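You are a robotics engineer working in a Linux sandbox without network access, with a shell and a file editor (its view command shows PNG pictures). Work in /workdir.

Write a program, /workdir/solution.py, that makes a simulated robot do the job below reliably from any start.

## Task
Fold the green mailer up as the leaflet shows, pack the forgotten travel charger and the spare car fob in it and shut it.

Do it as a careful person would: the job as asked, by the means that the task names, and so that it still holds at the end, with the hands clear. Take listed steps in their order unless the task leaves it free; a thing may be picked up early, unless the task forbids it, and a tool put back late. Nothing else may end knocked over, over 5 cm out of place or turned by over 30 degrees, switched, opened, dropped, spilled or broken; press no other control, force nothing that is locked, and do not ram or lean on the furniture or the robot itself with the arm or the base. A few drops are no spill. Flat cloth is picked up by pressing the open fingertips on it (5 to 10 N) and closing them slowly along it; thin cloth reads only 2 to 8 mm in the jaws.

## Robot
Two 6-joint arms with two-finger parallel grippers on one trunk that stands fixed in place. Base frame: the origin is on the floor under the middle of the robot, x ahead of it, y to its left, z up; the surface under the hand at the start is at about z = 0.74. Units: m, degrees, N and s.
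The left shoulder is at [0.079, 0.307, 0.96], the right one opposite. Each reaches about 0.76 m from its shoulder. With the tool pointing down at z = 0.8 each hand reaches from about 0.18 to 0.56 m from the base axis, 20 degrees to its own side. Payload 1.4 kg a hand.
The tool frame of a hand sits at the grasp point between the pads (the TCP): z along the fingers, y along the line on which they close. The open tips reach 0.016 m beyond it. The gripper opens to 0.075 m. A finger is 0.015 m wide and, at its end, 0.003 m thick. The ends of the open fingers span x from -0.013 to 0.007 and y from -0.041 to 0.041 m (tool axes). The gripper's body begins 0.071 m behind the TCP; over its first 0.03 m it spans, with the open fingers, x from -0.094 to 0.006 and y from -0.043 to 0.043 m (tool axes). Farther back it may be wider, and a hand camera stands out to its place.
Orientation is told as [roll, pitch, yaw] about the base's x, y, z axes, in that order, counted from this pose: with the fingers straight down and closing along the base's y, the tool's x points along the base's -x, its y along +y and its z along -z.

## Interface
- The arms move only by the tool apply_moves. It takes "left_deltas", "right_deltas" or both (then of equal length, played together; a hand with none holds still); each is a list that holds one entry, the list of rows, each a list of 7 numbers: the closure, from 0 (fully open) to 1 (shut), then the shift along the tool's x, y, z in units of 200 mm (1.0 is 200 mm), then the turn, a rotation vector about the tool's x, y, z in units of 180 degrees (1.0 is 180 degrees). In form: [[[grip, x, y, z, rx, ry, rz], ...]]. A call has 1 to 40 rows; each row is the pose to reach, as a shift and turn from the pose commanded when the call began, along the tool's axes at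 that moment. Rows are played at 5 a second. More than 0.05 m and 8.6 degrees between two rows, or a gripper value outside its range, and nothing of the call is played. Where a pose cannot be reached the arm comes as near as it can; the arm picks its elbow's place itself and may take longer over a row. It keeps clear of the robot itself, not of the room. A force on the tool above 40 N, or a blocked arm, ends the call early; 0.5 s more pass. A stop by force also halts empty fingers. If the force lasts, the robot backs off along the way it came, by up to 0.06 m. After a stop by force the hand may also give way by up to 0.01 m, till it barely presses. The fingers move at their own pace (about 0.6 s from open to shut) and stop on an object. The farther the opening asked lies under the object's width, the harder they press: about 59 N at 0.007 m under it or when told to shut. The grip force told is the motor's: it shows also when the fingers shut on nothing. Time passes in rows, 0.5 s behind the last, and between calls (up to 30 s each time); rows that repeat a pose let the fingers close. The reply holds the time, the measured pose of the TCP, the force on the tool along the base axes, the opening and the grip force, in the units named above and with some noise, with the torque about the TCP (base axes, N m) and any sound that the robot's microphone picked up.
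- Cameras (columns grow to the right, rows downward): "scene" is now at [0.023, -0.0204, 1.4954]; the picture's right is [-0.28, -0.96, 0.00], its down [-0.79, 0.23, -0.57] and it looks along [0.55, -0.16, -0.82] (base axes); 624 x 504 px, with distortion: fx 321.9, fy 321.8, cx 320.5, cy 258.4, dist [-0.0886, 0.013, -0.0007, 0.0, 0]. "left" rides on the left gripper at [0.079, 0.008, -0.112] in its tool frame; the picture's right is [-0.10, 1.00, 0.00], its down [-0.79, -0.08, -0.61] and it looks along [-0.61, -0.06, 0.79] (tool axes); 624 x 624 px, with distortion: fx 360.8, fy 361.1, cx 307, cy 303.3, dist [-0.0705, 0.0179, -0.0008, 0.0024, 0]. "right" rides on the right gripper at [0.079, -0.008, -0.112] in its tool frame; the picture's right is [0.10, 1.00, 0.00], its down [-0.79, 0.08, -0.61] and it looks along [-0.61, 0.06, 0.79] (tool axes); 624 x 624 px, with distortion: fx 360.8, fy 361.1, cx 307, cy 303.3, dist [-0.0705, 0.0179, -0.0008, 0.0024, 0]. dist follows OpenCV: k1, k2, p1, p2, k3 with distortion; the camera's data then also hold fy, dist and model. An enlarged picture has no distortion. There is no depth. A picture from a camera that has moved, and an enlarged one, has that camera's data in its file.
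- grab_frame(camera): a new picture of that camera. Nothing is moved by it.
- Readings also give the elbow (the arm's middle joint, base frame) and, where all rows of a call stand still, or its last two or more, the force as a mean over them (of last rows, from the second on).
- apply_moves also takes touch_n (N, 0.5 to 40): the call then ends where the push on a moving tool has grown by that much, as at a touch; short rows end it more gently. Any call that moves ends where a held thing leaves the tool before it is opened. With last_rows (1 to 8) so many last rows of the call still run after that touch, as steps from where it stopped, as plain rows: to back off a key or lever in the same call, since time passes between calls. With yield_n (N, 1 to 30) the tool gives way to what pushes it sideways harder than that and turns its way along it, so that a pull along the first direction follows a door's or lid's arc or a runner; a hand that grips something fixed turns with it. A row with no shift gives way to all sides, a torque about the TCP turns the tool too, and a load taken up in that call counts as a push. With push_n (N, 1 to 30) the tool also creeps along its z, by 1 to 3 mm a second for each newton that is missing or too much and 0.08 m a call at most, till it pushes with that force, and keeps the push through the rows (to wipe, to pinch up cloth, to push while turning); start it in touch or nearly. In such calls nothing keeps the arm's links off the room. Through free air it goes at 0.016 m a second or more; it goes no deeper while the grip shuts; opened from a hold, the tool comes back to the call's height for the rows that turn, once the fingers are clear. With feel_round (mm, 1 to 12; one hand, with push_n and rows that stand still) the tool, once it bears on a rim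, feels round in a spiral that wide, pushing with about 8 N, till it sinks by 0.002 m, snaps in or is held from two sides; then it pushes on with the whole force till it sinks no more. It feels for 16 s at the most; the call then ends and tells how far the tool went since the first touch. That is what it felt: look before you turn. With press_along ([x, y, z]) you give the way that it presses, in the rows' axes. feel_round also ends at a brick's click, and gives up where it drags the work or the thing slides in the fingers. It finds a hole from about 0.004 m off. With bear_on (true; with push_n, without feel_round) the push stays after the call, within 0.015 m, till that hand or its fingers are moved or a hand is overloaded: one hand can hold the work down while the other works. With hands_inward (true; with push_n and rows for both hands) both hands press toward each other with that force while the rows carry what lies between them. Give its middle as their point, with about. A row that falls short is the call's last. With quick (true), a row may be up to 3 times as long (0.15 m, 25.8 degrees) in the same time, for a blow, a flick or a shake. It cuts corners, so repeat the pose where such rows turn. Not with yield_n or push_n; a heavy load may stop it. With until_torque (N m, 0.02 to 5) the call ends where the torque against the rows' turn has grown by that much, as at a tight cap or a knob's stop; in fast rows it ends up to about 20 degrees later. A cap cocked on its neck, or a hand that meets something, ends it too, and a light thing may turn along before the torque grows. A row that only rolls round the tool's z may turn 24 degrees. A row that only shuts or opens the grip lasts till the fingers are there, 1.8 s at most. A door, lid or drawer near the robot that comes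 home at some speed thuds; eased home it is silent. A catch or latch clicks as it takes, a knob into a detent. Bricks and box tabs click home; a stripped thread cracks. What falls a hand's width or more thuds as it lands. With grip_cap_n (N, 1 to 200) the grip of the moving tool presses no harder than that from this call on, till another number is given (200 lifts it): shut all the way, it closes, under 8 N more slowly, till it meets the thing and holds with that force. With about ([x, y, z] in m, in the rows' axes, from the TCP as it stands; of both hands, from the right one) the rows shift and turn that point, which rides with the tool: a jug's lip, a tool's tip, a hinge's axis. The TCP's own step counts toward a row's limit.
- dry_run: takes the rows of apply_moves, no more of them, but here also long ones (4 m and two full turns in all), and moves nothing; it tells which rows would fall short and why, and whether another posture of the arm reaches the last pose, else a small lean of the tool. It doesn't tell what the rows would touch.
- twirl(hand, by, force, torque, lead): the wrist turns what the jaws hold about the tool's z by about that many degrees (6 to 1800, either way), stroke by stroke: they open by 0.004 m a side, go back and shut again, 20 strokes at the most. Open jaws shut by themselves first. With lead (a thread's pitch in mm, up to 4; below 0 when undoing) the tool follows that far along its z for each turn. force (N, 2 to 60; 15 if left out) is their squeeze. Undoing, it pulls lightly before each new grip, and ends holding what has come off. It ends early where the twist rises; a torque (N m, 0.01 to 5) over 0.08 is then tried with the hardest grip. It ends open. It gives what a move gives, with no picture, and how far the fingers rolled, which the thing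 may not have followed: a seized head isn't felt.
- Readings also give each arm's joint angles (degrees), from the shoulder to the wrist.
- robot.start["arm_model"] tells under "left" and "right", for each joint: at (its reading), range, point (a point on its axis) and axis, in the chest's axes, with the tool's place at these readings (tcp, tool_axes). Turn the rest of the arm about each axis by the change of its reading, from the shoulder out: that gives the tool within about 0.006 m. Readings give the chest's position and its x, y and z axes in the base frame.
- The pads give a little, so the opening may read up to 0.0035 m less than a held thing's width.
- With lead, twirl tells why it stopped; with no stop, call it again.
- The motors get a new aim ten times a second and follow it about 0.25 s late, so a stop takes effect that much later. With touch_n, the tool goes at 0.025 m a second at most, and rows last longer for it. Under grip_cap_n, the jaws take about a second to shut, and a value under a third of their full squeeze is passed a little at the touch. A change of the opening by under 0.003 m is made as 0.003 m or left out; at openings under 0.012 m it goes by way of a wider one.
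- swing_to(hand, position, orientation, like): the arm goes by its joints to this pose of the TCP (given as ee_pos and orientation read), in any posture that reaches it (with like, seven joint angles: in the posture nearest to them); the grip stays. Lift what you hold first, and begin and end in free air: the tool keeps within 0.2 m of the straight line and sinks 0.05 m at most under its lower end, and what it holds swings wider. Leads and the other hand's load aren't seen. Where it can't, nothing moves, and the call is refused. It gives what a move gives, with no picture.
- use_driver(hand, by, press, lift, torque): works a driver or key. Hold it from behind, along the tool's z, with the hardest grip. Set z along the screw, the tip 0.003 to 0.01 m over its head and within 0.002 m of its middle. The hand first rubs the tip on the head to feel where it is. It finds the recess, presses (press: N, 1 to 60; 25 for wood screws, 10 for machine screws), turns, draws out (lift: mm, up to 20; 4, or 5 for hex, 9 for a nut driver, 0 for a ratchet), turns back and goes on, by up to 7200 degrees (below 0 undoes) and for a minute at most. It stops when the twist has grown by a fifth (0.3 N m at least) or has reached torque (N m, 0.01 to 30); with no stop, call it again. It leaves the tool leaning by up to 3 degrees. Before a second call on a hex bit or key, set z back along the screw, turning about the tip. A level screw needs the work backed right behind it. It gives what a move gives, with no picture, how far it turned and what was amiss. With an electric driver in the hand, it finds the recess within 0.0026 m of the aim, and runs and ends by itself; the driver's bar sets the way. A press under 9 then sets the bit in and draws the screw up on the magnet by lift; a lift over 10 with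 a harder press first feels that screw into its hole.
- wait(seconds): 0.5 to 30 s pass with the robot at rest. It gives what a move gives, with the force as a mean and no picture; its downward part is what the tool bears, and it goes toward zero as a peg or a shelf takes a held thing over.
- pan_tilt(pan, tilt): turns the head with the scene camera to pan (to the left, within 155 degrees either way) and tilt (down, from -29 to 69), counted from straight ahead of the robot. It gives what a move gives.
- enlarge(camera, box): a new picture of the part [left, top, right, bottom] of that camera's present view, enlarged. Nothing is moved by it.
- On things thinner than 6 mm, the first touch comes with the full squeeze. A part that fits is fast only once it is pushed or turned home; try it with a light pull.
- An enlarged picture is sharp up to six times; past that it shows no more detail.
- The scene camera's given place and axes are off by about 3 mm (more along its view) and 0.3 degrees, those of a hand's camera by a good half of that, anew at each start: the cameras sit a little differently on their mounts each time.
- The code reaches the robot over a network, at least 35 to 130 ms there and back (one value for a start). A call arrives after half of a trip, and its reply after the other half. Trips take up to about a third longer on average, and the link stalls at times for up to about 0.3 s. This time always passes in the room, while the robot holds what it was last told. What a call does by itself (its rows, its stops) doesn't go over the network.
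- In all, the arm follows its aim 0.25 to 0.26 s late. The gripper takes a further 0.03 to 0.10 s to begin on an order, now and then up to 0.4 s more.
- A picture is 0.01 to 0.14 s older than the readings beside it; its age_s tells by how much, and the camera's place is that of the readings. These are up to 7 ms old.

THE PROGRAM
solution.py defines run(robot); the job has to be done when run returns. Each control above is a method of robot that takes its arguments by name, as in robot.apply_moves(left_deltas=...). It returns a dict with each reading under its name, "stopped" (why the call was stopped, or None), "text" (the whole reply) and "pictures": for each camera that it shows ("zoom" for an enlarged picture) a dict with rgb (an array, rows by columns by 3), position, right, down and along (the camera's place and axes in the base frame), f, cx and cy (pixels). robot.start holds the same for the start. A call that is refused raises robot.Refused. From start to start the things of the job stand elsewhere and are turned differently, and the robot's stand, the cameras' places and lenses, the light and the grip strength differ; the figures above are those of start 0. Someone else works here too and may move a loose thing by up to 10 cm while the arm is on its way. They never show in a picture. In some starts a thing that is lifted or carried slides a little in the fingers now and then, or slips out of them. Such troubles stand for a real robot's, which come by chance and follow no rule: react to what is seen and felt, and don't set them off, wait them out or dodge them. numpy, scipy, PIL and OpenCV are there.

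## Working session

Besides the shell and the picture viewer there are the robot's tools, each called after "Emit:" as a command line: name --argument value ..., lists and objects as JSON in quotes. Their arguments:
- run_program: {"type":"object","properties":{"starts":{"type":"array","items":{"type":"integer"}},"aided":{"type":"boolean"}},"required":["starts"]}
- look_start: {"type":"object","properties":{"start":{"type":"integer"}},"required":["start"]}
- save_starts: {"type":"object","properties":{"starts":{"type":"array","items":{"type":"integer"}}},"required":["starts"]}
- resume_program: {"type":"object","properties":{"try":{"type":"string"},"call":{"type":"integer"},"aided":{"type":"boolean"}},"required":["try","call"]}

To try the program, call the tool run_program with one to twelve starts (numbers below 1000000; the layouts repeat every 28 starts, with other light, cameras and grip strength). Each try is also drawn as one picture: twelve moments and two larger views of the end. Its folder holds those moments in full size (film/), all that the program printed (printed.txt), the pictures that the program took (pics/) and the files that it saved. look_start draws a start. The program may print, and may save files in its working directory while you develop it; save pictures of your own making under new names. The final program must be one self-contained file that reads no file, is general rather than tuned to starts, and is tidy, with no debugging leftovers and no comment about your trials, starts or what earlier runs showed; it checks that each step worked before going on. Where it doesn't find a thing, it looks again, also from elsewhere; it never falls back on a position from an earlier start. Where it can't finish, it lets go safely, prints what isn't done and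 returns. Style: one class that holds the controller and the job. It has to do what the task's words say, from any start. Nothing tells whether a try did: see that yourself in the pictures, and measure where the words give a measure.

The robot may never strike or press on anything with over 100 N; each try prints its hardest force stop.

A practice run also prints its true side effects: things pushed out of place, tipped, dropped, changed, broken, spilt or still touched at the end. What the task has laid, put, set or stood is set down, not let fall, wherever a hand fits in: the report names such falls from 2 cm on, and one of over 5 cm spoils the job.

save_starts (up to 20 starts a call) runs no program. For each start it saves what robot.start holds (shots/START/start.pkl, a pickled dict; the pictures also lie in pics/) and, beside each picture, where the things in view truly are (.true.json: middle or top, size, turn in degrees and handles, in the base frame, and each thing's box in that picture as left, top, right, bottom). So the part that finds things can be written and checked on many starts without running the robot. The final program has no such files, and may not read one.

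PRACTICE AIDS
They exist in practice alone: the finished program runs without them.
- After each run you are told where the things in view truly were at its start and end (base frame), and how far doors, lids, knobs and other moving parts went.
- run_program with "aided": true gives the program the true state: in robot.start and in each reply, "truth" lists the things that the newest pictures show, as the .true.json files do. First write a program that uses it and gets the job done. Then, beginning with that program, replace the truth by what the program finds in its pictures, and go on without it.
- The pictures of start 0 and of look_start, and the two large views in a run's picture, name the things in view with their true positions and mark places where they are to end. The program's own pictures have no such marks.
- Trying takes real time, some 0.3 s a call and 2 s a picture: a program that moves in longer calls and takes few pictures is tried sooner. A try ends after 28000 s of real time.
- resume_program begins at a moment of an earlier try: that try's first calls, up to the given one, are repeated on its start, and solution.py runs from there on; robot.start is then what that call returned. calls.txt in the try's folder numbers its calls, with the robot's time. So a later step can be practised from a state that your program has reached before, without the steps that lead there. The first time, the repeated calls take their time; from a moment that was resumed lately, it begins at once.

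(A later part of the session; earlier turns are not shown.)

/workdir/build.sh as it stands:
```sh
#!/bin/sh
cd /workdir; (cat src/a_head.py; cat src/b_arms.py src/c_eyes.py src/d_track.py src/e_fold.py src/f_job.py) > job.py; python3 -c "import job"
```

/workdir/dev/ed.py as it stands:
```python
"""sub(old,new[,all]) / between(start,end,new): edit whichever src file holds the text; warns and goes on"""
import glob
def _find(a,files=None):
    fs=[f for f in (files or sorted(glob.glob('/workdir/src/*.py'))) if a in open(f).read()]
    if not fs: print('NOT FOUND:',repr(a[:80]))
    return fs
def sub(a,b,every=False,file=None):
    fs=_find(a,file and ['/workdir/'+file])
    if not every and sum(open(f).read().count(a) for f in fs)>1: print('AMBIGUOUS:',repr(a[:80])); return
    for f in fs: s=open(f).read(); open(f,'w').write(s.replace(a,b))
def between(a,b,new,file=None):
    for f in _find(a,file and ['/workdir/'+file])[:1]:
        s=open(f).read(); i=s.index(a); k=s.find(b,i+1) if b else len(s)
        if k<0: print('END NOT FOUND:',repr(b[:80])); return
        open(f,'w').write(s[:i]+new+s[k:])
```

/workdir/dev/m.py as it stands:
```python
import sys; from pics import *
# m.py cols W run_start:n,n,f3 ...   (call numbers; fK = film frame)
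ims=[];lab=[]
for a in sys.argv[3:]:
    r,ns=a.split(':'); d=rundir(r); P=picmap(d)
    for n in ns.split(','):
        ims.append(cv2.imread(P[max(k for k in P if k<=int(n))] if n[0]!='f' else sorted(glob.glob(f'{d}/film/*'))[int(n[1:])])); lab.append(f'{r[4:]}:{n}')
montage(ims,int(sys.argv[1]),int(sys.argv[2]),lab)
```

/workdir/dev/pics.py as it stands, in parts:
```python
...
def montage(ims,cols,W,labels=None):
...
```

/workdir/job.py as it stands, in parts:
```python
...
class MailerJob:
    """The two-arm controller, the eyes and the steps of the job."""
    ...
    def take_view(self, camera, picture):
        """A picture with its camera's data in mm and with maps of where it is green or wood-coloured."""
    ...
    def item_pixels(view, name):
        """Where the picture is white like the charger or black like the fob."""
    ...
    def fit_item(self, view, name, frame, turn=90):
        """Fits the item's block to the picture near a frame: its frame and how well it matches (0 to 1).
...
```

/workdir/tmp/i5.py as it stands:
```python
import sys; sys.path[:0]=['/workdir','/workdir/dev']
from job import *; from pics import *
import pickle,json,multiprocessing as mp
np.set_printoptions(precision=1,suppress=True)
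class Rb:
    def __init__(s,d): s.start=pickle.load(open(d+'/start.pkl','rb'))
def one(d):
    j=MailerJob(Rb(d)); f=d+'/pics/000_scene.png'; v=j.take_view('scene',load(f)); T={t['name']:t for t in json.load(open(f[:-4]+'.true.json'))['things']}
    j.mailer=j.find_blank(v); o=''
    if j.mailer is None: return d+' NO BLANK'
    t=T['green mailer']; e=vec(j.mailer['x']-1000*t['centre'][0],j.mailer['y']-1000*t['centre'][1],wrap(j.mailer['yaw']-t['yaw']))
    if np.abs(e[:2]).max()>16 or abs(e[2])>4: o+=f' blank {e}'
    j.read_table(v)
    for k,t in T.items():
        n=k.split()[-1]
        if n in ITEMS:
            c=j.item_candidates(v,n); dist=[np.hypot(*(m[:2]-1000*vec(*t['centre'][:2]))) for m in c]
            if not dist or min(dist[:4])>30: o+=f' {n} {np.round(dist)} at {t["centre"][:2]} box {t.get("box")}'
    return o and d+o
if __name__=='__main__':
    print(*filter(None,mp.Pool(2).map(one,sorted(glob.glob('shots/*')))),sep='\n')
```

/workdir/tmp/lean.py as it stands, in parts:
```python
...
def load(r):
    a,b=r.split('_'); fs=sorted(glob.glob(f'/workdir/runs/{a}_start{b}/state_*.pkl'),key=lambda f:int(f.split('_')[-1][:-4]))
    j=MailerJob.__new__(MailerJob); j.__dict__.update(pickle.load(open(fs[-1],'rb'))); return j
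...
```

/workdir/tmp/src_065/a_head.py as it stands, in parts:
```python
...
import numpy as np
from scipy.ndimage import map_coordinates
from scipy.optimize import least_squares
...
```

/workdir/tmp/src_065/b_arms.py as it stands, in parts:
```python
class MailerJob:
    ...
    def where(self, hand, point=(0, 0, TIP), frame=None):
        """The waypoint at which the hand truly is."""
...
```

```bash
cd /workdir; cat src/d_track*
```

```text
    # ------------------------------------------------------------------ keeping track

    def glances(self):
        """Yields the usual view of the table, and then views with the head and the hands elsewhere."""
        yield self.grab()
        for pan, way in ((0, REST._replace(at=vec(300, 290, 290))), (30, REST), (-30, REST)):
            self.move(dict.fromkeys(HANDS, [way]), 230, AHEAD)
            self.call("pan_tilt", pan=pan, tilt=HEAD_TILT)
            view = self.grab()
            try:
                yield view
            finally:
                self.call("pan_tilt", pan=0, tilt=HEAD_TILT)

    def survey(self):
        """Finds the flat mailer and the free room on the table, and chooses where to fold."""
        self.rest()
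        self.call("pan_tilt", pan=0, tilt=HEAD_TILT)
        self.mailer = next(filter(None, map(self.find_blank, self.glances())), None)
        if self.mailer is None:
            raise RuntimeError("no flat green mailer is to be seen")
        self.overview = self.grab()
        self.look()
        self.read_table(self.overview)
        self.lid_hand = "right" if abs(wrap(self.mailer["yaw"])) > 90 else "left"
        self.goal = {"x": np.clip(self.front_edge + 80, 397, 420), "y": 40 * SIDE[self.lid_hand],
                     "yaw": -90 - 90 * SIDE[self.lid_hand]}

    def relocate(self):
        """Searches the whole picture for a mailer that may have moved far."""
        view = self.grab()
        for span in (130, 40):
            self.mailer = self.scan(view, self.mailer, {
                key: (self.mailer[key] - span * scale, self.mailer[key] + span * scale)
                for key, scale in (("x", 1), ("y", 1), ("yaw", 0.35))})

    def look(self, ranges=None):
        """Brings the mailer's state up to date. `ranges` names the creases that have been worked on."""
        ranges = {name: span for name, span in (ranges or {}).items() if name not in self.fixed}
        for again in (False, True):
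            if again:
                self.relocate()
            corners = np.vstack(self.outlines(self.mailer))
            view = self.enlarge(np.vstack([corners + (35, 35, 20), corners - (35, 35, 0)]))
            loose = [name for name in CREASES if name not in self.fixed]
            state = {**self.mailer, **{name: 0.0 for name in loose if abs(self.mailer[name]) < 5}}
            spread = {"x": 10, "y": 10, "yaw": 3}
            spread.update({name: 2.5 if state[name] == 0 else 6 for name in loose})
            spread.update(dict.fromkeys(ranges, 8))
            state = self.scan(view, state, ranges)
            state = self.refine(view, state, spread)[0]
            state = self.scan(view, state, ranges)
            state, _, support = self.refine(view, state, spread)
            plain = (self.silhouette(view, state) > 0) & ~self.label_pixels(view, state)
            wood_share = cv2.morphologyEx(view["warm"], cv2.MORPH_OPEN, np.ones((7, 7)))[plain].mean()
            if wood_share < 0.08 and sum(support.values()) > 25:
                self.mailer = state
                return
        raise RuntimeError("the mailer does not look as it should")

    def look_from_side(self, hand):
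        """Reads the angles of the lid and the tuck flap with a hand's camera, as the head sees the flap badly."""
        self.move({hand: [SIDE_VIEW] * 2})
        view = self.hand_view(hand)
        self.stand_by(hand)
        state = self.scan(view, {**self.mailer, **dict.fromkeys(CAMERA_SHIFT + CAMERA_TURN, 0.0)}, {"tuck": (20, 120)})
        state = self.refine(view, state, {**dict.fromkeys(CAMERA_SHIFT, 4), **dict.fromkeys(CAMERA_TURN, 1),
                                          "lid": 5, "tuck": 10})[0]
        self.mailer.update(lid=state["lid"] + 1, tuck=state["tuck"])

    def apart(self, frame):
        """How far the mailer is from a frame, and how far it is turned from it."""
        return (np.hypot(frame["x"] - self.mailer["x"], frame["y"] - self.mailer["y"]),
                abs(wrap(frame["yaw"] - self.mailer["yaw"])))

    def near_goal(self, distance, angle):
        return all(np.less(self.apart(self.goal), (distance, angle)))

    def toward_goal(self, share):
        """The mailer's state a share of the way to its goal."""
        way = {key: self.goal[key] - self.mailer[key] for key in ("x", "y", "yaw")}
        way["yaw"] = wrap(way["yaw"])
        return {**self.mailer, **{key: self.mailer[key] + share * part for key, part in way.items()}}

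    def find_item(self, name):
        """Looks for an item on the table: its place as a frame with u along its length."""
        self.rest()
        for view in self.glances():
            for middle in self.item_candidates(view, name)[:4]:
                close = self.enlarge(middle + 70 * np.array([U, V, -U, -V]), view)
                frame, match = self.fit_item(close, name, {"x": middle[0], "y": middle[1], "yaw": 0})
                if match > 0.75:
                    return frame
        raise RuntimeError(f"the {name} is not to be seen")

    # ------------------------------------------------------------------ handling the items

    def clearance(self):
        """How far each cell of the table is from where the mailer and the hands still have to go."""
        xs, ys = self.cells[..., 0] - self.goal["x"], np.abs(self.cells[..., 1])
        needed = np.hypot(xs, ys) < 130
        if len(self.rolled) < 2:
            needed = (np.hypot(xs, (ys - 20).clip(0)) < 245) | ((np.abs(xs - 30) < 80) & (ys < 410))
        needed = needed.astype(np.uint8)
        for share in np.linspace(0, 1, 9):
            for outline in self.outlines(self.toward_goal(share)):
                cv2.fillPoly(needed, [((outline - self.cells[0, 0])[:, 1::-1] / 4).astype(np.int32)], 1)
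        return 4 * cv2.distanceTransform(1 - needed, cv2.DIST_L2, 5)

    @staticmethod
    def hover(way):
        return shifted(backed(way, 30), 0, 0, 75)

    def can_go(self, hand, path):
        """Whether the arm gets through waypoints of the frame AHEAD without meeting the robot itself."""
        if min(self.plan(hand, way)[1] for way in path) < 5:
            return False
        poses = [(*self.forward(hand, self.plan(hand, way)[0])[:2], way.gap) for way in path]
        return "fall short" not in self.call("dry_run", **self.deltas({hand: poses}, len(poses)))["text"]

    def grasp(self, hand, frame, lean=30, skew=0):
        """The waypoint in an item's frame at which a hand can take it by its long sides, or None."""
        def lens(grip):
            way = self.placed(hand, grip, frame)
            return way.at + way.axes @ (79, 0, -128)

        grips = [Way(7 * UP, tool(camera, lean), OPEN) for camera in (skew, skew + 180)]
        for grip in sorted(grips, key=lambda grip: np.linalg.norm((lens(grip) - SHOULDER)[:2])):
            way = self.placed(hand, grip, frame)
            if lens(grip)[1] > 185 and self.can_go(hand, [self.hover(way), way, shifted(way, -8, -12, -3)]):
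                return grip
        return None

    def is_gone(self, view, name, frame):
        """Whether bare table shows where an item's top should be."""
        top = ITEMS[name] * np.array([(u, v, 1) for u in np.linspace(-0.4, 0.4, 9) for v in np.linspace(-0.3, 0.3, 5)])
        pixels = self.project(view, top @ spin(UP, frame["yaw"]).T + (frame["x"], frame["y"], TABLE))
        return self.sample(view["warm"], pixels).mean() > 0.3

    def take(self, hand, name, frame, grip):
        """Aims at an item with the hand's camera and grips it. Returns the waypoint of the grip."""
        self.move({hand: [self.hover(self.placed(hand, grip, frame))] * 3}, 230, AHEAD)
        frame, match = self.fit_item(self.hand_view(hand), name, frame, 8)
        way = self.placed(hand, grip, frame)
        if match > 0.65:
            self.move({hand: [shifted(backed(way, 20), 0, 0, 20)] * 2}, 130, AHEAD)
        if match <= 0.65 or self.is_gone(self.hand_view(hand), name, frame):
            raise RuntimeError(f"the {name} is no longer where it was seen")
        self.move({hand: [backed(way, 20), way]}, 100, AHEAD)
        if self.where(hand, frame=AHEAD).at[2] > way.at[2] + 7:
            raise RuntimeError(f"the fingers did not get down beside the {name}")
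        way = way._replace(gap=0)
        self.move({hand: [way]}, frame=AHEAD, squeeze=ITEM_GRIP)
        if min(abs(self.width(hand) + 1 - side) for side in ITEMS[name][:2] if side < 60) > 5:
            raise RuntimeError(f"the jaws did not shut on the {name}'s sides")
        self.loads[hand] = way
        return way

    def set_down(self, hand, way, frame):
        """Lowers the held item till it bears on what is under it, and lets go."""
        self.move({hand: [way._replace(force=-2 * UP)] * 2}, 60, frame, squeeze=ITEM_GRIP)
        way = way._replace(gap=self.width(hand) + 11)
        self.move({hand: [way] * 3 + [shifted(way, 0, -5, 105)]}, 130, frame, squeeze=ITEM_GRIP)
        del self.loads[hand]

    def park(self, name, frame):
        """Carries an item low over the table to the nearest spot that is out of the way and easy to reach."""
        hands = sorted(HANDS, key=lambda hand: SIDE[hand] * (frame["y"] + 60))
        choices = ((hand, lean, skew) for hand in hands for skew in (0, -15, 15, -30, 30, -45, 45)
                   for lean in (30, 45, 10) if self.grasp(hand, frame, lean, skew))
        hand, lean, skew = next(choices, (None, 0, 0))
        if hand is None:
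            raise RuntimeError(f"the {name} is out of reach")
        spots = self.cells[::3, ::3][(np.minimum(self.clearance() - 62, self.room - 55) > 0)[::3, ::3]]
        outward = spots[:, :2] - (SHOULDER[1], -SIDE[hand] * SHOULDER[0])
        distance = np.linalg.norm(outward, axis=1)
        cost = np.hypot(spots[:, 0] - frame["x"], spots[:, 1] - frame["y"]) + np.abs(distance - 400).clip(70)
        cost[(distance > 540) | (distance < 300) | (SIDE[hand] * spots[:, 1] > -150)] = np.inf
        places = ({"x": spots[k, 0], "y": spots[k, 1], "yaw": bearing(outward[k])}
                  for k in np.argsort(cost)[:60] if np.isfinite(cost[k]))
        place = next((place for place in places if self.grasp(hand, place) and self.grasp(hand, place, lean)), None)
        if place is None:
            raise RuntimeError(f"there is no free spot for the {name}")
        source = self.take(hand, name, frame, self.grasp(hand, frame, lean, skew))
        target = self.placed(hand, self.grasp(hand, place, lean), place)._replace(gap=0)
        self.move({hand: [shifted(source, 0, 0, 16), shifted(target, 0, 0, 16)]}, 150, AHEAD, squeeze=ITEM_GRIP)
        self.set_down(hand, target, AHEAD)

    def make_handy(self, name):
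        """Sees to it that an item lies out of the way and easy to take. Returns the hand for it and its frame."""
        for _ in range(3):
            frame = self.find_item(name)
            hand = "left" if frame["y"] > 0 else "right"
            cell = (vec(frame["y"], frame["x"]) - self.cells[0, 0, 1::-1]) / 4
            if self.sample(self.clearance(), cell[None], 99)[0] > 45 and self.grasp(hand, frame):
                return hand, frame
            self.park(name, frame)
        raise RuntimeError(f"the {name} does not stay out of the way")

    def pack(self, name):
        """Sets an item on the box's floor, the charger to the left and the fob to the right."""
        self.release()
        if self.is_packed(name):
            return
        hand, frame = self.make_handy(name)
        source = self.take(hand, name, frame, self.grasp(hand, frame))
        place = Way(vec(31 * SIDE[hand] * (1 if name == "fob" else -1), 4, 10), tool(-90, 30))
        lifted, beside = shifted(source, 0, 0, 16), self.placed(hand, place._replace(at=vec(240, -25, 25)))
        aside = shifted(lifted, max(beside.at[0] - lifted.at[0], 0), 0, 0)
        self.move({hand: [lifted, aside, beside]}, 170, AHEAD, squeeze=ITEM_GRIP)
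        self.look()
        self.move({hand: [place._replace(at=vec(160, -12, 25)), place._replace(at=vec(145, -8, 96)),
                          shifted(place, 0, -10, 86), shifted(place, 0, 0, 25)]}, 150, squeeze=ITEM_GRIP)
        self.set_down(hand, place, None)
        self.stand_by(hand)
        self.look()
        if not self.is_packed(name):
            raise RuntimeError(f"the {name} is not to be seen in the box")

    def is_packed(self, name):
        """Whether the item shows on the box's floor."""
        axes, origin = self.panel_frames(self.mailer)["base"]
        floor = np.array([(u, v, 15) for u in range(-78, 79, 3) for v in range(-22, 50, 3)]) @ axes.T + origin
        view = self.enlarge(floor)
        pixels = self.project(view, floor)
        brightness = (self.sample(view["rgb"], pixels) / view["wood"]).max(axis=1)
        alike = brightness > 0.6 if name == "charger" else brightness < 0.45
        alike &= self.sample(view["green"], pixels) < 0.5
        return 9 * alike.sum() > 0.36 * ITEMS[name][0] * ITEMS[name][1]
```

```bash
cd /workdir; sed -n 1,62p src/c_eyes*; sed -n 225,340p src/c_eyes*; cat tmp/i6.py; ls runs/065_start1011/pics | grep png | head -40 | tr '\n' ' '
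```

```text
    # ------------------------------------------------------------------ pictures

    def take_view(self, camera, picture):
        """A picture with its camera's data in mm and with maps of where it is green or wood-coloured."""
        rgb = cv2.GaussianBlur(picture["rgb"].astype(np.float32), (0, 0), 0.7) + 4
        red, green, blue = rgb[..., 0], rgb[..., 1], rgb[..., 2]
        rival = np.maximum(red, 0.95 * blue)
        view = {
            "rgb": rgb,
            "place": 1000 * vec(*picture["position"]),
            "axes": np.array([picture["right"], picture["down"], picture["along"]], float),
            "focal": vec(picture["f"], picture.get("fy", picture["f"])),
            "centre": vec(picture["cx"], picture["cy"]),
            "dist": vec(*picture.get("dist", [0] * 5)),
            "green": np.clip(((green - rival) / (green + rival) - 0.02) / 0.13, 0, 1),
        }
        if camera != "scene" or camera not in self.wood:
            grid = np.array([(x, y, TABLE) for x in range(340, 640, 10) for y in range(-450, 450, 10)])
            pixels = self.project(view, grid)
            colours = self.sample(rgb, pixels)[self.sample(view["green"], pixels, 1) < 0.3]
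            if len(colours) > 50:
                bright = colours[:, 0] > 0.6 * np.percentile(colours[:, 0], 80)
                self.wood[camera] = np.median(colours[bright], axis=0)
        wood = view["wood"] = self.wood.get(camera, np.median(rgb, axis=(0, 1)))
        warmth = (red - blue) / (red + blue) > 0.5 * (wood[0] - wood[2]) / (wood[0] + wood[2])
        view["warm"] = (warmth & (red > 0.45 * wood[0]) & (view["green"] < 0.5)).astype(np.float32)
        return view

    def grab(self, camera="scene"):
        return self.take_view(camera, self.call("grab_frame", camera=camera)["pictures"][camera])

    def enlarge(self, points, view=None):
        """An enlarged part of the scene camera's view that holds these points."""
        view = view or self.overview
        pixels = self.project(view, points)
        size = vec(*view["green"].shape[::-1])
        half = size / 2 * np.clip((np.ptp(pixels, axis=0) / size).max(), 0.17, 1)
        middle = np.clip((pixels.min(axis=0) + pixels.max(axis=0)) / 2, half, size - half)
        box = [int(edge) for edge in (*(middle - half), *(middle + half))]
        return self.take_view("scene", self.call("enlarge", camera="scene", box=box)["pictures"]["zoom"])

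    @staticmethod
    def project(view, points):
        """The pixels at which points of the base frame show."""
        local = (points - view["place"]) @ view["axes"].T
        flat = np.clip(local[..., :2] / np.maximum(local[..., 2:], 1.0), -2, 2)
        x, y = flat[..., 0], flat[..., 1]
        k1, k2, p1, p2, k3 = view["dist"]
        r2 = np.minimum(x * x + y * y, 2.5)
        scale = 1 + r2 * (k1 + r2 * (k2 + r2 * k3))
        bent = np.stack([x * scale + 2 * p1 * x * y + p2 * (r2 + 2 * x * x),
                         y * scale + p1 * (r2 + 2 * y * y) + 2 * p2 * x * y], axis=-1)
        return view["centre"] + view["focal"] * bent

    @staticmethod
    def sample(image, pixels, outside=0.0):
        def read(plane):
            return map_coordinates(plane, [pixels[..., 1], pixels[..., 0]], order=1, cval=outside)

        if image.ndim == 2:
            return read(image)
        return np.stack([read(image[..., k]) for k in range(3)], axis=-1)
    # ------------------------------------------------------------------ seeing the table

    def table_map(self, view, image, height):
        """An image as seen from above at a height over the table, 4 mm to a cell."""
        return self.sample(image, self.project(view, self.cells + height * UP))

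    def find_blank(self, view):
        """A rough state of the flat mailer from the largest green patch on the table, or None."""
        green = (self.table_map(view, view["green"], CARD) > 0.5).astype(np.uint8)
        green = cv2.morphologyEx(green, cv2.MORPH_CLOSE, np.ones((3, 3)))
        count, labels, stats, _ = cv2.connectedComponentsWithStats(green)
        if count < 2 or stats[1:, 4].max() * 16 < 50000:
            return None
        middle = self.cells[labels == 1 + np.argmax(stats[1:, 4])].mean(axis=0)
        flat = dict.fromkeys(CREASES, 0.0)
        trials = [dict(flat, yaw=yaw, **dict(zip("xy", middle - 49 * heading(yaw + 90))))
                  for yaw in range(-180, 180, 5)]
        state = max(trials, key=lambda trial: self.likeness(view, trial, False))
        return self.scan(view, state, {key: (state[key] - span, state[key] + span)
                                       for key, span in (("x", 50), ("y", 50), ("yaw", 15))})

    def read_table(self, view):
        """Notes how far each cell is from anything but bare table or mailer, the table's front edge
        and the foot of whatever stands at the back."""
        colour = self.table_map(view, view["rgb"], 0) / view["wood"]
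        tint = np.log((colour[..., 2] + 1e-3) / (colour[..., 0] + 1e-3))
        bare = (-0.25 < tint) & (tint < 0.13) & (colour[..., 0] > 0.62)
        mailer = cv2.dilate(self.table_map(view, self.silhouette(view, self.mailer), 0), np.ones((7, 7))) > 0
        pictures = (self.table_map(view, view["green"], 0) > 0.5) & ~mailer
        other = cv2.morphologyEx((~bare & ~mailer).astype(np.uint8), cv2.MORPH_OPEN, np.ones((3, 3)))
        other |= cv2.dilate(cv2.erode(pictures.astype(np.uint8), np.ones((3, 3))), np.ones((19, 19))) & ~mailer
        _, labels, stats, _ = cv2.connectedComponentsWithStats(other)
        other[stats[labels, 4] * 16 < 9000] = 0
        self.room = 4 * cv2.distanceTransform(1 - other, cv2.DIST_L2, 5)
        xs, middle = self.cells[:, 0, 0], other[:, np.abs(self.cells[0, :, 1]) < 360].mean(axis=1)
        self.front_edge = xs[(xs < 400) & (middle > 0.4)].max(initial=xs[0])
        self.back_limit = xs[(xs > 560) & (middle > 0.12)].min(initial=xs[-1])

    @staticmethod
    def item_pixels(view, name):
        """Where the picture is white like the charger or black like the fob."""
        colour = view["rgb"] / view["wood"]
        if name == "charger":
            paleness = np.log(colour[..., 2] / colour[..., 0]) / np.log(view["wood"][0] / view["wood"][2])
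            mask = (paleness > 0.42) & (colour[..., 2] > 0.9) & (paleness + colour[..., 2] > 1.85)
        else:
            mask = colour[..., :2].max(axis=-1) < 0.5
        return (mask & (view["green"] < 0.5)).astype(np.float32)

    def item_candidates(self, view, name):
        """Middles of the patches that have the item's colour and about its size, the likeliest first."""
        length, width, height = ITEMS[name]
        mask = (self.table_map(view, self.item_pixels(view, name), height / 2) > 0.5).astype(np.uint8)
        mask = cv2.morphologyEx(cv2.morphologyEx(mask, cv2.MORPH_CLOSE, np.ones((2, 2))),
                                cv2.MORPH_OPEN, np.ones((4, 4)))
        ground = self.table_map(view, np.maximum(view["warm"], view["green"]), height / 2)
        count, labels, stats, _ = cv2.connectedComponentsWithStats(mask)
        found = []
        for label in range(1, count):
            size = stats[label, 4] * 16 / (length * width)
            patch = (labels == label).astype(np.uint8)
            ring = cv2.dilate(patch, np.ones((11, 11))) > cv2.dilate(patch, np.ones((5, 5)))
            middle = self.cells[patch > 0].mean(axis=0)
            within_reach = np.hypot(middle[0] - SHOULDER[1], abs(middle[1]) - SHOULDER[0]) < 720
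            if 0.4 < size < 2.2 and ground[ring].mean() > 0.65 and self.room[ring].max() > 0 and within_reach:
                found.append((abs(np.log(size / 1.2)) - ground[ring].mean(), *middle))
        return [vec(*entry[1:]) for entry in sorted(found)]

    def fit_item(self, view, name, frame, turn=90):
        """Fits the item's block to the picture near a frame: its frame and how well it matches (0 to 1).
        Its top has to show in the item's colour; its sides, which lie in the shade, may."""
        length, width, height = ITEMS[name]
        top = np.array([(a * (length / 2 - 1 - c), b * (width / 2 - 5 + c), height - 1)
                        for a in (-1, 1) for b in (-1, 1) for c in (0, 4)])
        block = np.vstack([top, top * (1.04, 1.04, 0)])

        def cover(points, pose):
            mask = np.zeros(view["green"].shape, np.uint8)
            pixels = self.project(view, points @ spin(UP, pose[2]).T + (pose[0], pose[1], TABLE))
            return cv2.fillConvexPoly(mask, cv2.convexHull(np.round(8 * pixels).astype(np.int32)), 1, shift=3) > 0

        def match(pose):
            face = cover(top, pose)
            return np.count_nonzero(face & seen) / max(np.count_nonzero(face | (seen & ~cover(block, pose))), 1)

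        pose = vec(frame["x"], frame["y"], frame["yaw"])
        near = cover(np.array([62 * heading(angle) + 10 * UP for angle in range(0, 360, 20)]), pose)
        seen = cv2.morphologyEx(self.item_pixels(view, name), cv2.MORPH_CLOSE, np.ones((7, 7))) * near
        seen = cv2.morphologyEx(seen, cv2.MORPH_OPEN, np.ones((7, 7))) > 0
        for spans in ((18, 18, turn), (6, 6, turn), (3, 3, 8)):
            for axis, span in enumerate(spans):
                pose = max(pose + np.outer(np.linspace(-span, span, 25), np.eye(3)[axis]), key=match)
        return dict(zip(("x", "y", "yaw"), pose)), match(pose)
import sys; sys.path[:0]=['/workdir','/workdir/dev','/workdir/tmp']
from i5 import *
d='shots/'+sys.argv[1]; name=sys.argv[2]
j=MailerJob(Rb(d)); f=d+'/pics/000_scene.png'; v=j.take_view('scene',load(f)); j.mailer=j.find_blank(v); j.read_table(v)
m=j.table_map(v,j.item_pixels(v,name),10); g=j.table_map(v,np.maximum(v['warm'],v['green']),10); rgb=j.table_map(v,v['rgb'],10)[...,::-1]
o=np.vstack([rgb[::-1,::-1],np.dstack([m*255,g*160,(j.room>0)*120])[::-1,::-1]]).clip(0,255).astype('u1')
cv2.imwrite('tmp/a.png',cv2.resize(o,None,fx=2.5,fy=2.5,interpolation=cv2.INTER_NEAREST))
000_left.png 000_right.png 000_scene.png 004_scene.png 005_scene.png 006_zoom.png 009_left.png 010_right.png 014_left.png 015_right.png 019_left.png 020_right.png 024_left.png 025_right.png 029_left.png 030_right.png 033_zoom.png 034_zoom.png 037_scene.png 038_zoom.png 045_left.png 048_left.png 065_scene.png 066_zoom.png 068_zoom.png 071_scene.png 072_zoom.png 073_zoom.png 077_scene.png 078_zoom.png 083_scene.png 084_zoom.png 089_scene.png 090_zoom.png 103_zoom.png 106_scene.png 107_zoom.png 108_zoom.png 112_scene.png 113_zoom.png 
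```

```bash
cd /workdir; python3 dev/m.py 3 620 065_1011:65,66,68 ; cat dev/pics.py | head -40
```

```text
import glob,json,cv2,numpy as np,os
def rundir(r): r=r.split('_'); return glob.glob(f'/workdir/runs/{r[0]}_start{r[1]}')[0]
def picmap(d):
    calls=[int(l.split()[0]) for l in open(d+'/calls.txt') if l.split()[3].strip(':,') in('grab_frame','enlarge')]
    fs=[f for f in sorted(glob.glob(d+'/pics/*.png'),key=lambda f:int(os.path.basename(f).split('_')[0])) if not os.path.basename(f).startswith('000')]
    return dict(zip(calls[::-1],fs[::-1]))
def load(f):
    p=json.load(open(f[:-4]+'.json')); p['rgb']=cv2.imread(f)[...,::-1].copy(); return p
def montage(ims,cols,W,labels=None):
    out=[]
    for n,i in enumerate(ims):
        i=(255*(i/255.)**.8).astype('u1'); h=int(W*504/624); k=min(W/i.shape[1],h/i.shape[0]); i=cv2.resize(i,None,fx=k,fy=k,interpolation=cv2.INTER_AREA)
        o=np.zeros((h+1,W+1,3),'u1'); o[:i.shape[0],:i.shape[1]]=i[:h+1,:W+1]
        if labels: cv2.putText(o,labels[n],(3,18),0,.6,(0,0,255),2)
        out.append(o)
    while len(out)%cols: out.append(0*out[0])
    cv2.imwrite('/workdir/tmp/a.png',np.vstack([np.hstack(out[i:i+cols]) for i in range(0,len(out),cols)]))
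```

```bash
cd /workdir; cat > tmp/j1.py <<'X'
import sys; sys.path[:0]=['/workdir','/workdir/dev','/workdir/tmp']
from pics import *
d='runs/065_start1011/pics/'
fs=['005_scene','065_scene','071_scene','072_zoom','073_zoom','078_zoom']
montage([cv2.imread(d+f+'.png') for f in fs],3,600,fs)
X
python3 tmp/j1.py; cat tmp/i5.py; cat tmp/i4.py
```

```text
import sys; sys.path[:0]=['/workdir','/workdir/dev']
from job import *; from pics import *
import pickle,json,multiprocessing as mp
np.set_printoptions(precision=1,suppress=True)
class Rb:
    def __init__(s,d): s.start=pickle.load(open(d+'/start.pkl','rb'))
def one(d):
    j=MailerJob(Rb(d)); f=d+'/pics/000_scene.png'; v=j.take_view('scene',load(f)); T={t['name']:t for t in json.load(open(f[:-4]+'.true.json'))['things']}
    j.mailer=j.find_blank(v); o=''
    if j.mailer is None: return d+' NO BLANK'
    t=T['green mailer']; e=vec(j.mailer['x']-1000*t['centre'][0],j.mailer['y']-1000*t['centre'][1],wrap(j.mailer['yaw']-t['yaw']))
    if np.abs(e[:2]).max()>16 or abs(e[2])>4: o+=f' blank {e}'
    j.read_table(v)
    for k,t in T.items():
        n=k.split()[-1]
        if n in ITEMS:
            c=j.item_candidates(v,n); dist=[np.hypot(*(m[:2]-1000*vec(*t['centre'][:2]))) for m in c]
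            if not dist or min(dist[:4])>30: o+=f' {n} {np.round(dist)} at {t["centre"][:2]} box {t.get("box")}'
    return o and d+o
if __name__=='__main__':
    print(*filter(None,mp.Pool(2).map(one,sorted(glob.glob('shots/*')))),sep='\n')
import sys; sys.path[:0]=['/workdir','/workdir/dev']
from job import *; from pics import *
import pickle,json,multiprocessing as mp
np.set_printoptions(precision=1,suppress=True)
E=[e for e in pickle.load(open('/workdir/tmp/itemset.pkl','rb')) if int(e['run'][:3])>=50]
def view_of(j,e):
    p=load(e['pic']); j.wood=dict(e['wood'])
    if e['cam']!='scene':
        fs=[f for f in glob.glob('/workdir/runs/'+e['run']+'/state_*.pkl') if int(f.split('_')[-1][:-4])<=e['n']]
        d=pickle.load(open(max(fs,key=lambda f:int(f.split('_')[-1][:-4])),'rb')); h=e['cam']
        j.arms,j.posture=d['arms'],d['posture']; m=d['sightings'][h][0][1]
        rows=np.array([p['right'],p['down'],p['along']]); ax=Rotation.from_matrix(rows.T@m[1]).as_matrix(); tcp=1000*vec(*p['position'])-ax@m[0]
        q=j.inverse(h,tcp,ax)[0]; pl,rw=j.true_camera(h,d['errors'][h],q,m); p=dict(p,position=pl/1000,right=rw[0],down=rw[1],along=rw[2])
    return j.take_view(e['cam'],p)
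def one(e):
    j=MailerJob.__new__(MailerJob); v=view_of(j,e); t=e['truth']; hand=e['cam']!='scene'
    f,q=j.fit_item(v,e['name'],dict(x=t[0]+2,y=t[1]-2,yaw=t[2]+2 if hand else 0),8 if hand else 90); d=vec(*f.values())-t; d[2]=(d[2]+90)%180-90
    return q,d
if __name__=='__main__':
    names=sys.argv[1:] or list(ITEMS); E=[e for e in E if e['name'] in names]
    R=mp.Pool(os.cpu_count()).map(one,E)
    for n in names:
        for hand in (0,1):
            r=sorted([(round(q,2),e['run'],e['n'],d) for e,(q,d) in zip(E,R) if e['name']==n and (e['cam']!='scene')==hand],key=lambda x:x[0]); D=np.array([x[3] for x in r])
            print(n,'hand' if hand else 'scene',len(r),'median q',r[len(r)//2][0],'rms',np.sqrt((D**2).mean(0)),'max',np.abs(D).max(0)); print('   ',*[f'{a} {b}:{c}' for a,b,c,_ in r[:6]],sep=' | ')
```

View /workdir/tmp/a.png

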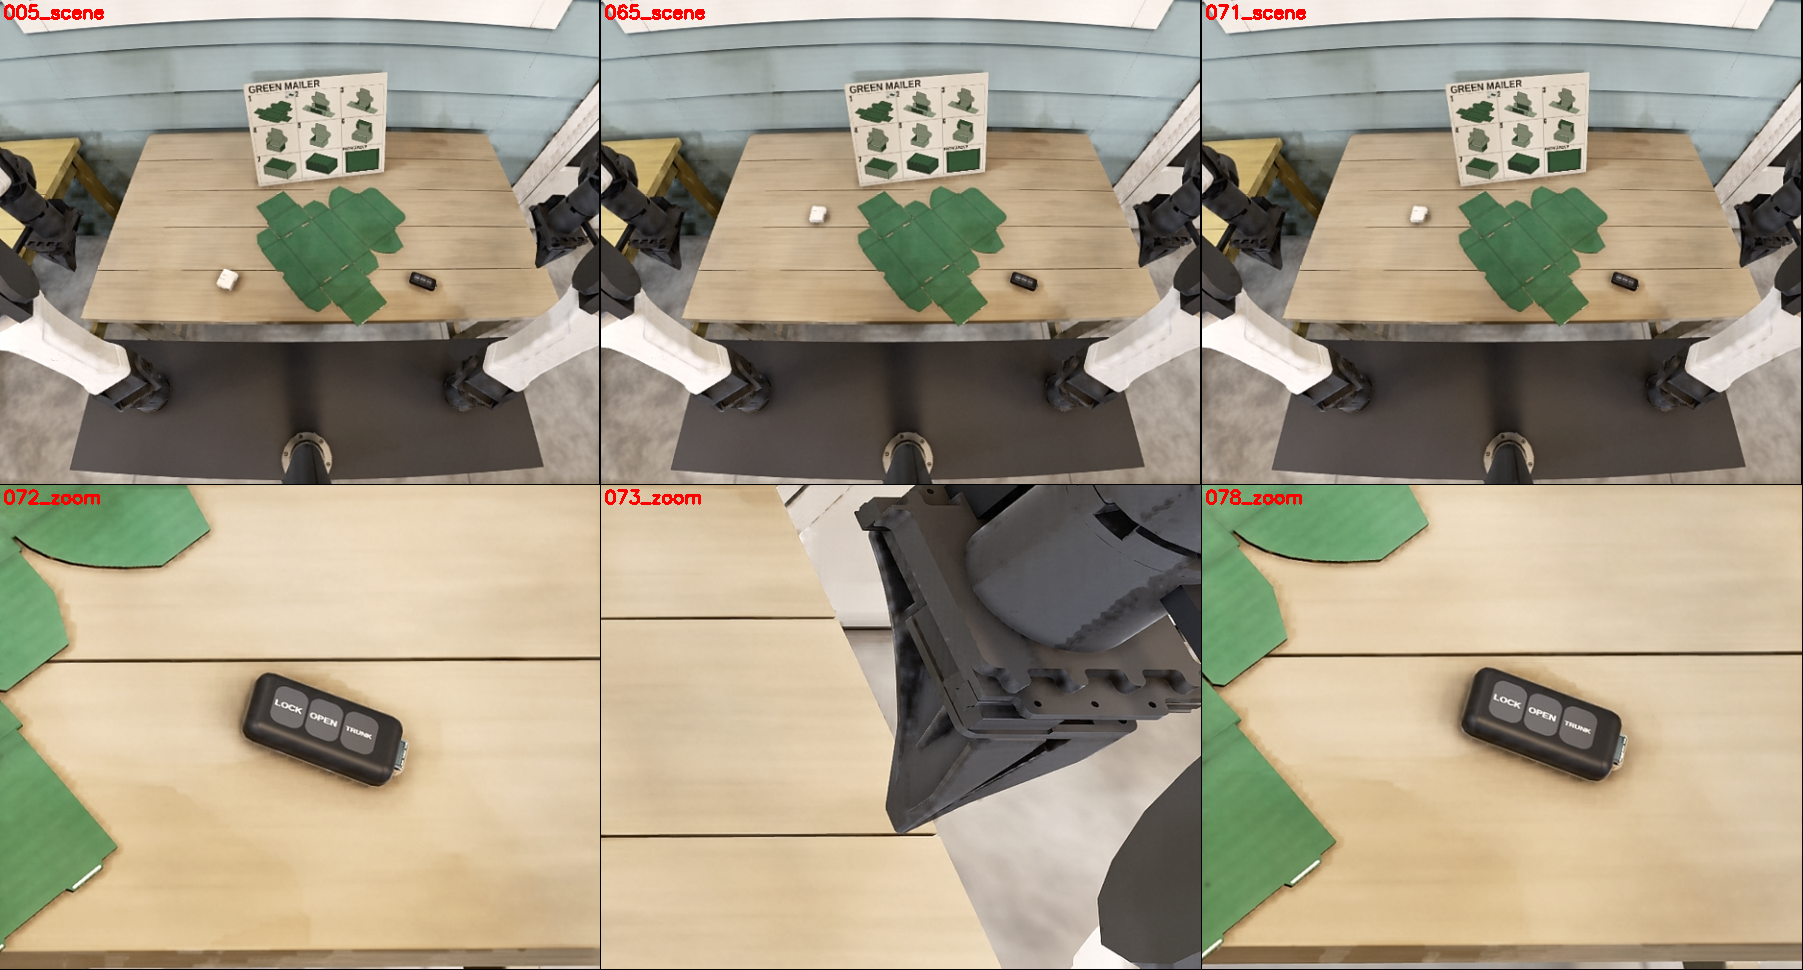

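```bash
cd /workdir; cat > tmp/j2.py <<'X'
import sys; sys.path[:0]=['/workdir','/workdir/dev','/workdir/tmp']
from job import *; from pics import *
d='runs/065_start1011/pics/'
j=MailerJob.__new__(MailerJob); j.wood={}
j.take_view('scene',load(d+'004_scene.png')); print(j.wood)
v=j.take_view('scene',load(d+'072_zoom.png'))
print(j.fit_item(v,'fob',dict(x=343,y=-315,yaw=0)))
c=(v['rgb']/v['wood'])[...,:2].max(-1)
m=j.item_pixels(v,'fob')
o=[v['rgb'][...,::-1].clip(0,255).astype('u1'),np.dstack([m*255]*3).astype('u1'),cv2.applyColorMap((c*255).clip(0,255).astype('u1'),cv2.COLORMAP_JET)]
o=[x[160:340,220:460] for x in o]
montage(o,3,500)
print(np.round(c[200:290:6,260:420:8],2))
X
python3 tmp/j2.py; cat tmp/itemset.py
```

```text
{'scene': array([190.24298, 163.46829, 128.48247], dtype=float32)}
({'x': np.float64(343.25), 'y': np.float64(-306.0), 'yaw': np.float64(66.83333333333333)}, np.float64(0.5821158246787538))
[[0.98 0.74 0.26 0.25 0.2  0.76 0.87 0.93 0.98 1.03 1.08 1.18 1.2  1.23
  1.24 1.24 1.26 1.27 1.29 1.29]
 [0.8  0.17 0.29 0.25 0.25 0.24 0.18 0.73 0.88 0.97 1.02 1.06 1.1  1.23
  1.25 1.25 1.27 1.28 1.29 1.29]
 [0.64 0.18 0.33 0.26 0.56 0.57 0.27 0.23 0.19 0.73 0.92 0.99 1.03 1.11
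  1.21 1.25 1.26 1.28 1.29 1.29]
 [0.56 0.19 0.32 0.27 0.57 0.57 0.56 0.53 0.23 0.23 0.2  0.73 0.97 1.02
  1.07 1.17 1.24 1.27 1.29 1.28]
 [0.41 0.21 0.29 0.44 0.57 0.58 0.57 0.58 0.33 0.57 0.29 0.23 0.22 0.68
  0.96 1.03 1.15 1.22 1.25 1.27]
 [0.23 0.26 0.27 0.59 0.77 1.4  0.9  0.59 0.58 0.57 0.57 0.56 0.22 0.22
  0.2  0.64 1.03 1.11 1.16 1.22]
 [0.19 0.3  0.27 0.58 0.59 0.58 0.87 0.58 0.88 0.58 0.58 0.57 0.44 0.4
  0.34 0.22 0.2  0.6  1.08 1.15]
 [0.19 0.32 0.26 0.58 0.59 0.58 0.59 0.39 0.99 1.29 1.07 0.57 0.36 0.55
  0.55 0.53 0.26 0.21 0.2  1.01]
 [0.26 0.46 0.35 0.27 0.45 0.59 0.6  0.27 0.59 0.58 0.94 1.48 0.24 0.56
  0.55 0.54 0.53 0.23 0.22 0.23]
 [0.2  0.32 0.44 0.53 0.36 0.26 0.24 0.23 0.59 0.59 0.58 0.58 0.47 0.97
  0.69 0.55 0.54 0.24 0.24 0.27]
 [0.16 0.17 0.21 0.27 0.42 0.53 0.35 0.25 0.38 0.59 0.58 0.57 0.58 0.56
  0.61 1.36 0.54 0.24 0.23 0.26]
 [0.56 0.17 0.18 0.19 0.23 0.25 0.39 0.51 0.36 0.26 0.35 0.25 0.57 0.56
  0.54 0.55 0.54 0.24 0.26 0.25]
 [0.82 0.57 0.48 0.18 0.18 0.18 0.2  0.27 0.41 0.52 0.36 0.26 0.24 0.55
  0.54 0.53 0.45 0.24 0.25 0.24]
 [1.01 0.9  0.74 0.52 0.6  0.18 0.17 0.17 0.19 0.25 0.38 0.52 0.36 0.26
  0.34 0.55 0.24 0.24 0.28 0.32]
 [1.08 0.99 0.91 0.82 0.69 0.52 0.51 0.18 0.19 0.17 0.22 0.27 0.39 0.51
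  0.37 0.26 0.24 0.24 0.28 0.55]]
import sys; sys.path[:0]=['/workdir','/workdir/dev']
from job import *; from pics import *
import pickle,re
def entries():
    out=[]
    for d in sorted(glob.glob('/workdir/runs/0[4-9][0-9]_start*')):
        if not os.path.exists(d+'/log.txt'): continue
        st=sorted(glob.glob(d+'/state_*.pkl'),key=lambda f:int(f.split('_')[-1][:-4]))
        if not st: continue
        try: P=picmap(d); wood=pickle.load(open(st[0],'rb'))['wood']
        except Exception as e: continue
        seen=set(); cnt={}
        for L in open(d+'/log.txt'):
            if '] item ' not in L: continue
            n=int(L[1:].split()[0]); name=L.split()[3]
            if n in seen or n not in P: continue
            seen.add(n)
            a=[np.array(x.split(),float) for x in re.findall(r'\[([^\]t]*)\]',L)]; t=a[0]-a[1]
            cam=P[n].split('_')[-1][:-4]; hand=cam in HANDS
            cnt[name,hand]=cnt.get((name,hand),0)+1
            if cnt[name,hand]>4 or np.abs(a[1][:2]).max()>25: continue
            out.append(dict(run=d.split('/')[-1],n=n,name=name,cam=cam if hand else 'scene',pic=P[n],truth=t,est=a[0],wood=wood,q=float(L.split()[-1])))
    return out
if __name__=='__main__':
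    E=entries(); pickle.dump(E,open('/workdir/tmp/itemset.pkl','wb')); print(len(E))
    import collections; print(collections.Counter((e['name'],e['cam']=='scene') for e in E))
    for k in [(n,s) for n in ITEMS for s in (True,False)]:
        q=sorted((e['q'],e['run'],e['n']) for e in E if (e['name'],e['cam']=='scene')==k); print(k,q[:8],'median',q[len(q)//2][0])
```

View /workdir/tmp/a.png

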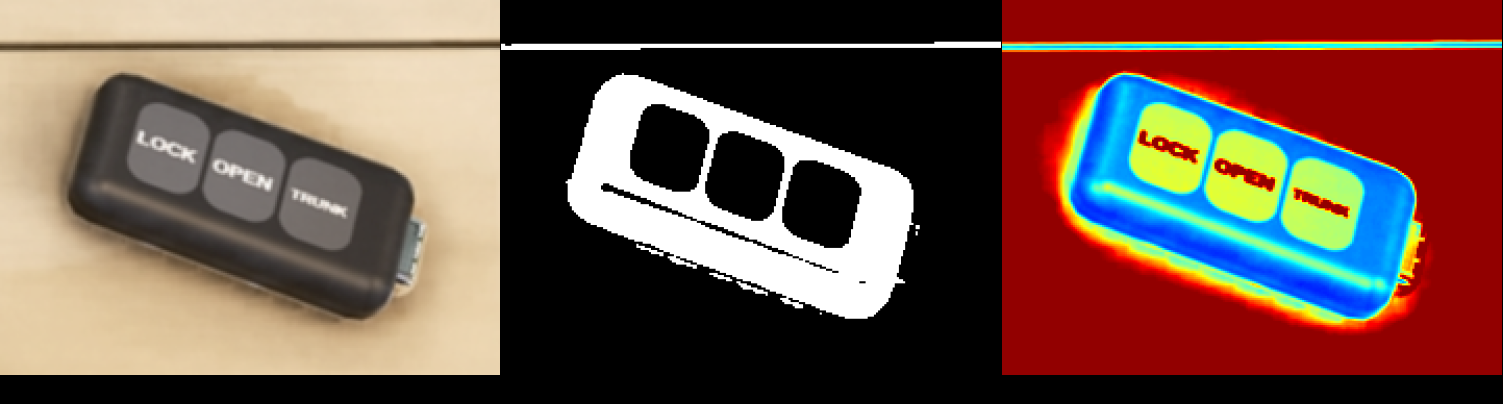

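```bash
cd /workdir; head -30 src/a_head*; OMP_NUM_THREADS=1 python3 tmp/i4.py; 
PYTHONPATH=dev python3 - <<'X'
from ed import *
sub('''        if name == "charger":
            paleness = np.log(colour[..., 2] / colour[..., 0]) / np.log(view["wood"][0] / view["wood"][2])
            mask =''','''        paleness = np.log(colour[..., 2] / colour[..., 0]) / np.log(view["wood"][0] / view["wood"][2])
        if name == "charger":
            mask =''')
sub('''            mask = colour[..., :2].max(axis=-1) < 0.5
''','''            mask = colour[..., :2].max(axis=-1) < np.where(paleness > 0.7, 0.7, 0.5)
''')
sub('''white like the charger or black like the fob."""''','''white like the charger, or black and grey like the fob."""''')
sub('''        seen = cv2.morphologyEx(seen, cv2.MORPH_OPEN, np.ones((7, 7))) > 0
''','''        seen = cv2.morphologyEx(binary_fill_holes(seen).astype(np.uint8), cv2.MORPH_OPEN, np.ones((7, 7))) > 0
''')
sub('import map_coordinates','import binary_fill_holes, map_coordinates')
X
./build.sh;  OMP_NUM_THREADS=1 python3 tmp/i4.py; python3 tmp/j2.py | head -2
```

```text
"""Fold the green mailer, pack the travel charger and the car fob in it and shut it.

Lengths are in mm, angles in degrees and forces in N. Paths are given in the mailer's frame (u to
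its right, v toward the lid, z up from the table). Each is written for the right hand and is
mirrored when the left hand runs it.
"""
import re
from collections import namedtuple

import cv2
import numpy as np
from scipy.ndimage import map_coordinates
from scipy.optimize import least_squares
from scipy.spatial.transform import Rotation

HANDS = ("left", "right")
OTHER = {"left": "right", "right": "left"}
SIDE = {"left": -1, "right": 1}
U, V, UP = np.eye(3)
TABLE = 740.0
AHEAD = {"x": 0.0, "y": 0.0, "yaw": -90.0}  # the frame of a mailer that faces the robot from its foot

TIP = 16.0  # the fingertips lie this far beyond the TCP
PALM = (6, 0, -71)  # the edge of the gripper's body between the fingers' roots, on the camera's side
OPEN = 75.0
FULL_GRIP, ITEM_GRIP, LIGHT_GRIP = 200, 25, 8
HEAD_TILT = 60
JOINTS = [0, 1, 3, 4, 5, 6]  # the entries of a joint reading that belong to real joints
STIFFNESS = 1000 * np.array([75, 75, 70, 10.5, 11, 10])  # of these joints, in N mm per radian

charger scene 173 median q 0.99 rms [4.  4.  0.6] max [11.  12.5  2. ]
    | 0.98 051_start4:36 | 0.98 054_start1:34 | 0.98 054_start1:51 | 0.98 054_start4:438 | 0.98 055_start115:346 | 0.98 055_start119:51
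charger hand 110 median q 0.98 rms [3.7 4.3 0.9] max [ 9.5 13.5  4. ]
    | 0.89 057_start194:363 | 0.91 057_start168:37 | 0.91 057_start194:390 | 0.92 057_start194:417 | 0.93 054_start2:387 | 0.93 055_start117:37
fob scene 141 median q 0.97 rms [6.1 6.  0.9] max [13.  14.5  3.8]
    | 0.85 055_start124:56 | 0.85 055_start124:429 | 0.87 057_start173:73 | 0.87 057_start173:399 | 0.88 050_start4:50 | 0.88 051_start4:50
fob hand 91 median q 0.93 rms [4.1 5.  1.5] max [ 9.8 18.2  4.7]
    | 0.58 060_start208:384 | 0.69 055_start124:432 | 0.74 057_start187:374 | 0.75 057_start183:59 | 0.83 057_start187:42 | 0.84 056_start167:389
charger scene 173 median q 0.99 rms [4.  4.  0.6] max [11.  12.5  2. ]
    | 0.98 051_start4:36 | 0.98 054_start1:34 | 0.98 054_start1:51 | 0.98 054_start4:438 | 0.98 055_start115:346 | 0.98 055_start119:51
charger hand 110 median q 0.98 rms [3.7 4.3 0.9] max [ 9.5 13.5  4. ]
    | 0.89 057_start194:363 | 0.91 057_start168:37 | 0.91 057_start194:390 | 0.92 057_start194:417 | 0.93 054_start2:387 | 0.93 055_start117:37
fob scene 141 median q 0.98 rms [6.1 5.9 0.8] max [13.  14.5  3.2]
    | 0.85 055_start124:56 | 0.85 055_start124:429 | 0.89 050_start4:50 | 0.89 051_start4:50 | 0.89 060_start208:66 | 0.89 060_start208:379
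fob hand 91 median q 0.95 rms [4.1 5.1 1.5] max [ 9.8 17.8  4.7]
    | 0.86 057_start183:391 | 0.87 057_start171:400 | 0.89 055_start123:414 | 0.89 056_start155:406 | 0.89 060_start197:72 | 0.89 060_start200:72
{'scene': array([190.24298, 163.46829, 128.48247], dtype=float32)}
({'x': np.float64(341.75), 'y': np.float64(-309.25), 'yaw': np.float64(66.16666666666667)}, np.float64(0.9665686012302754))
```

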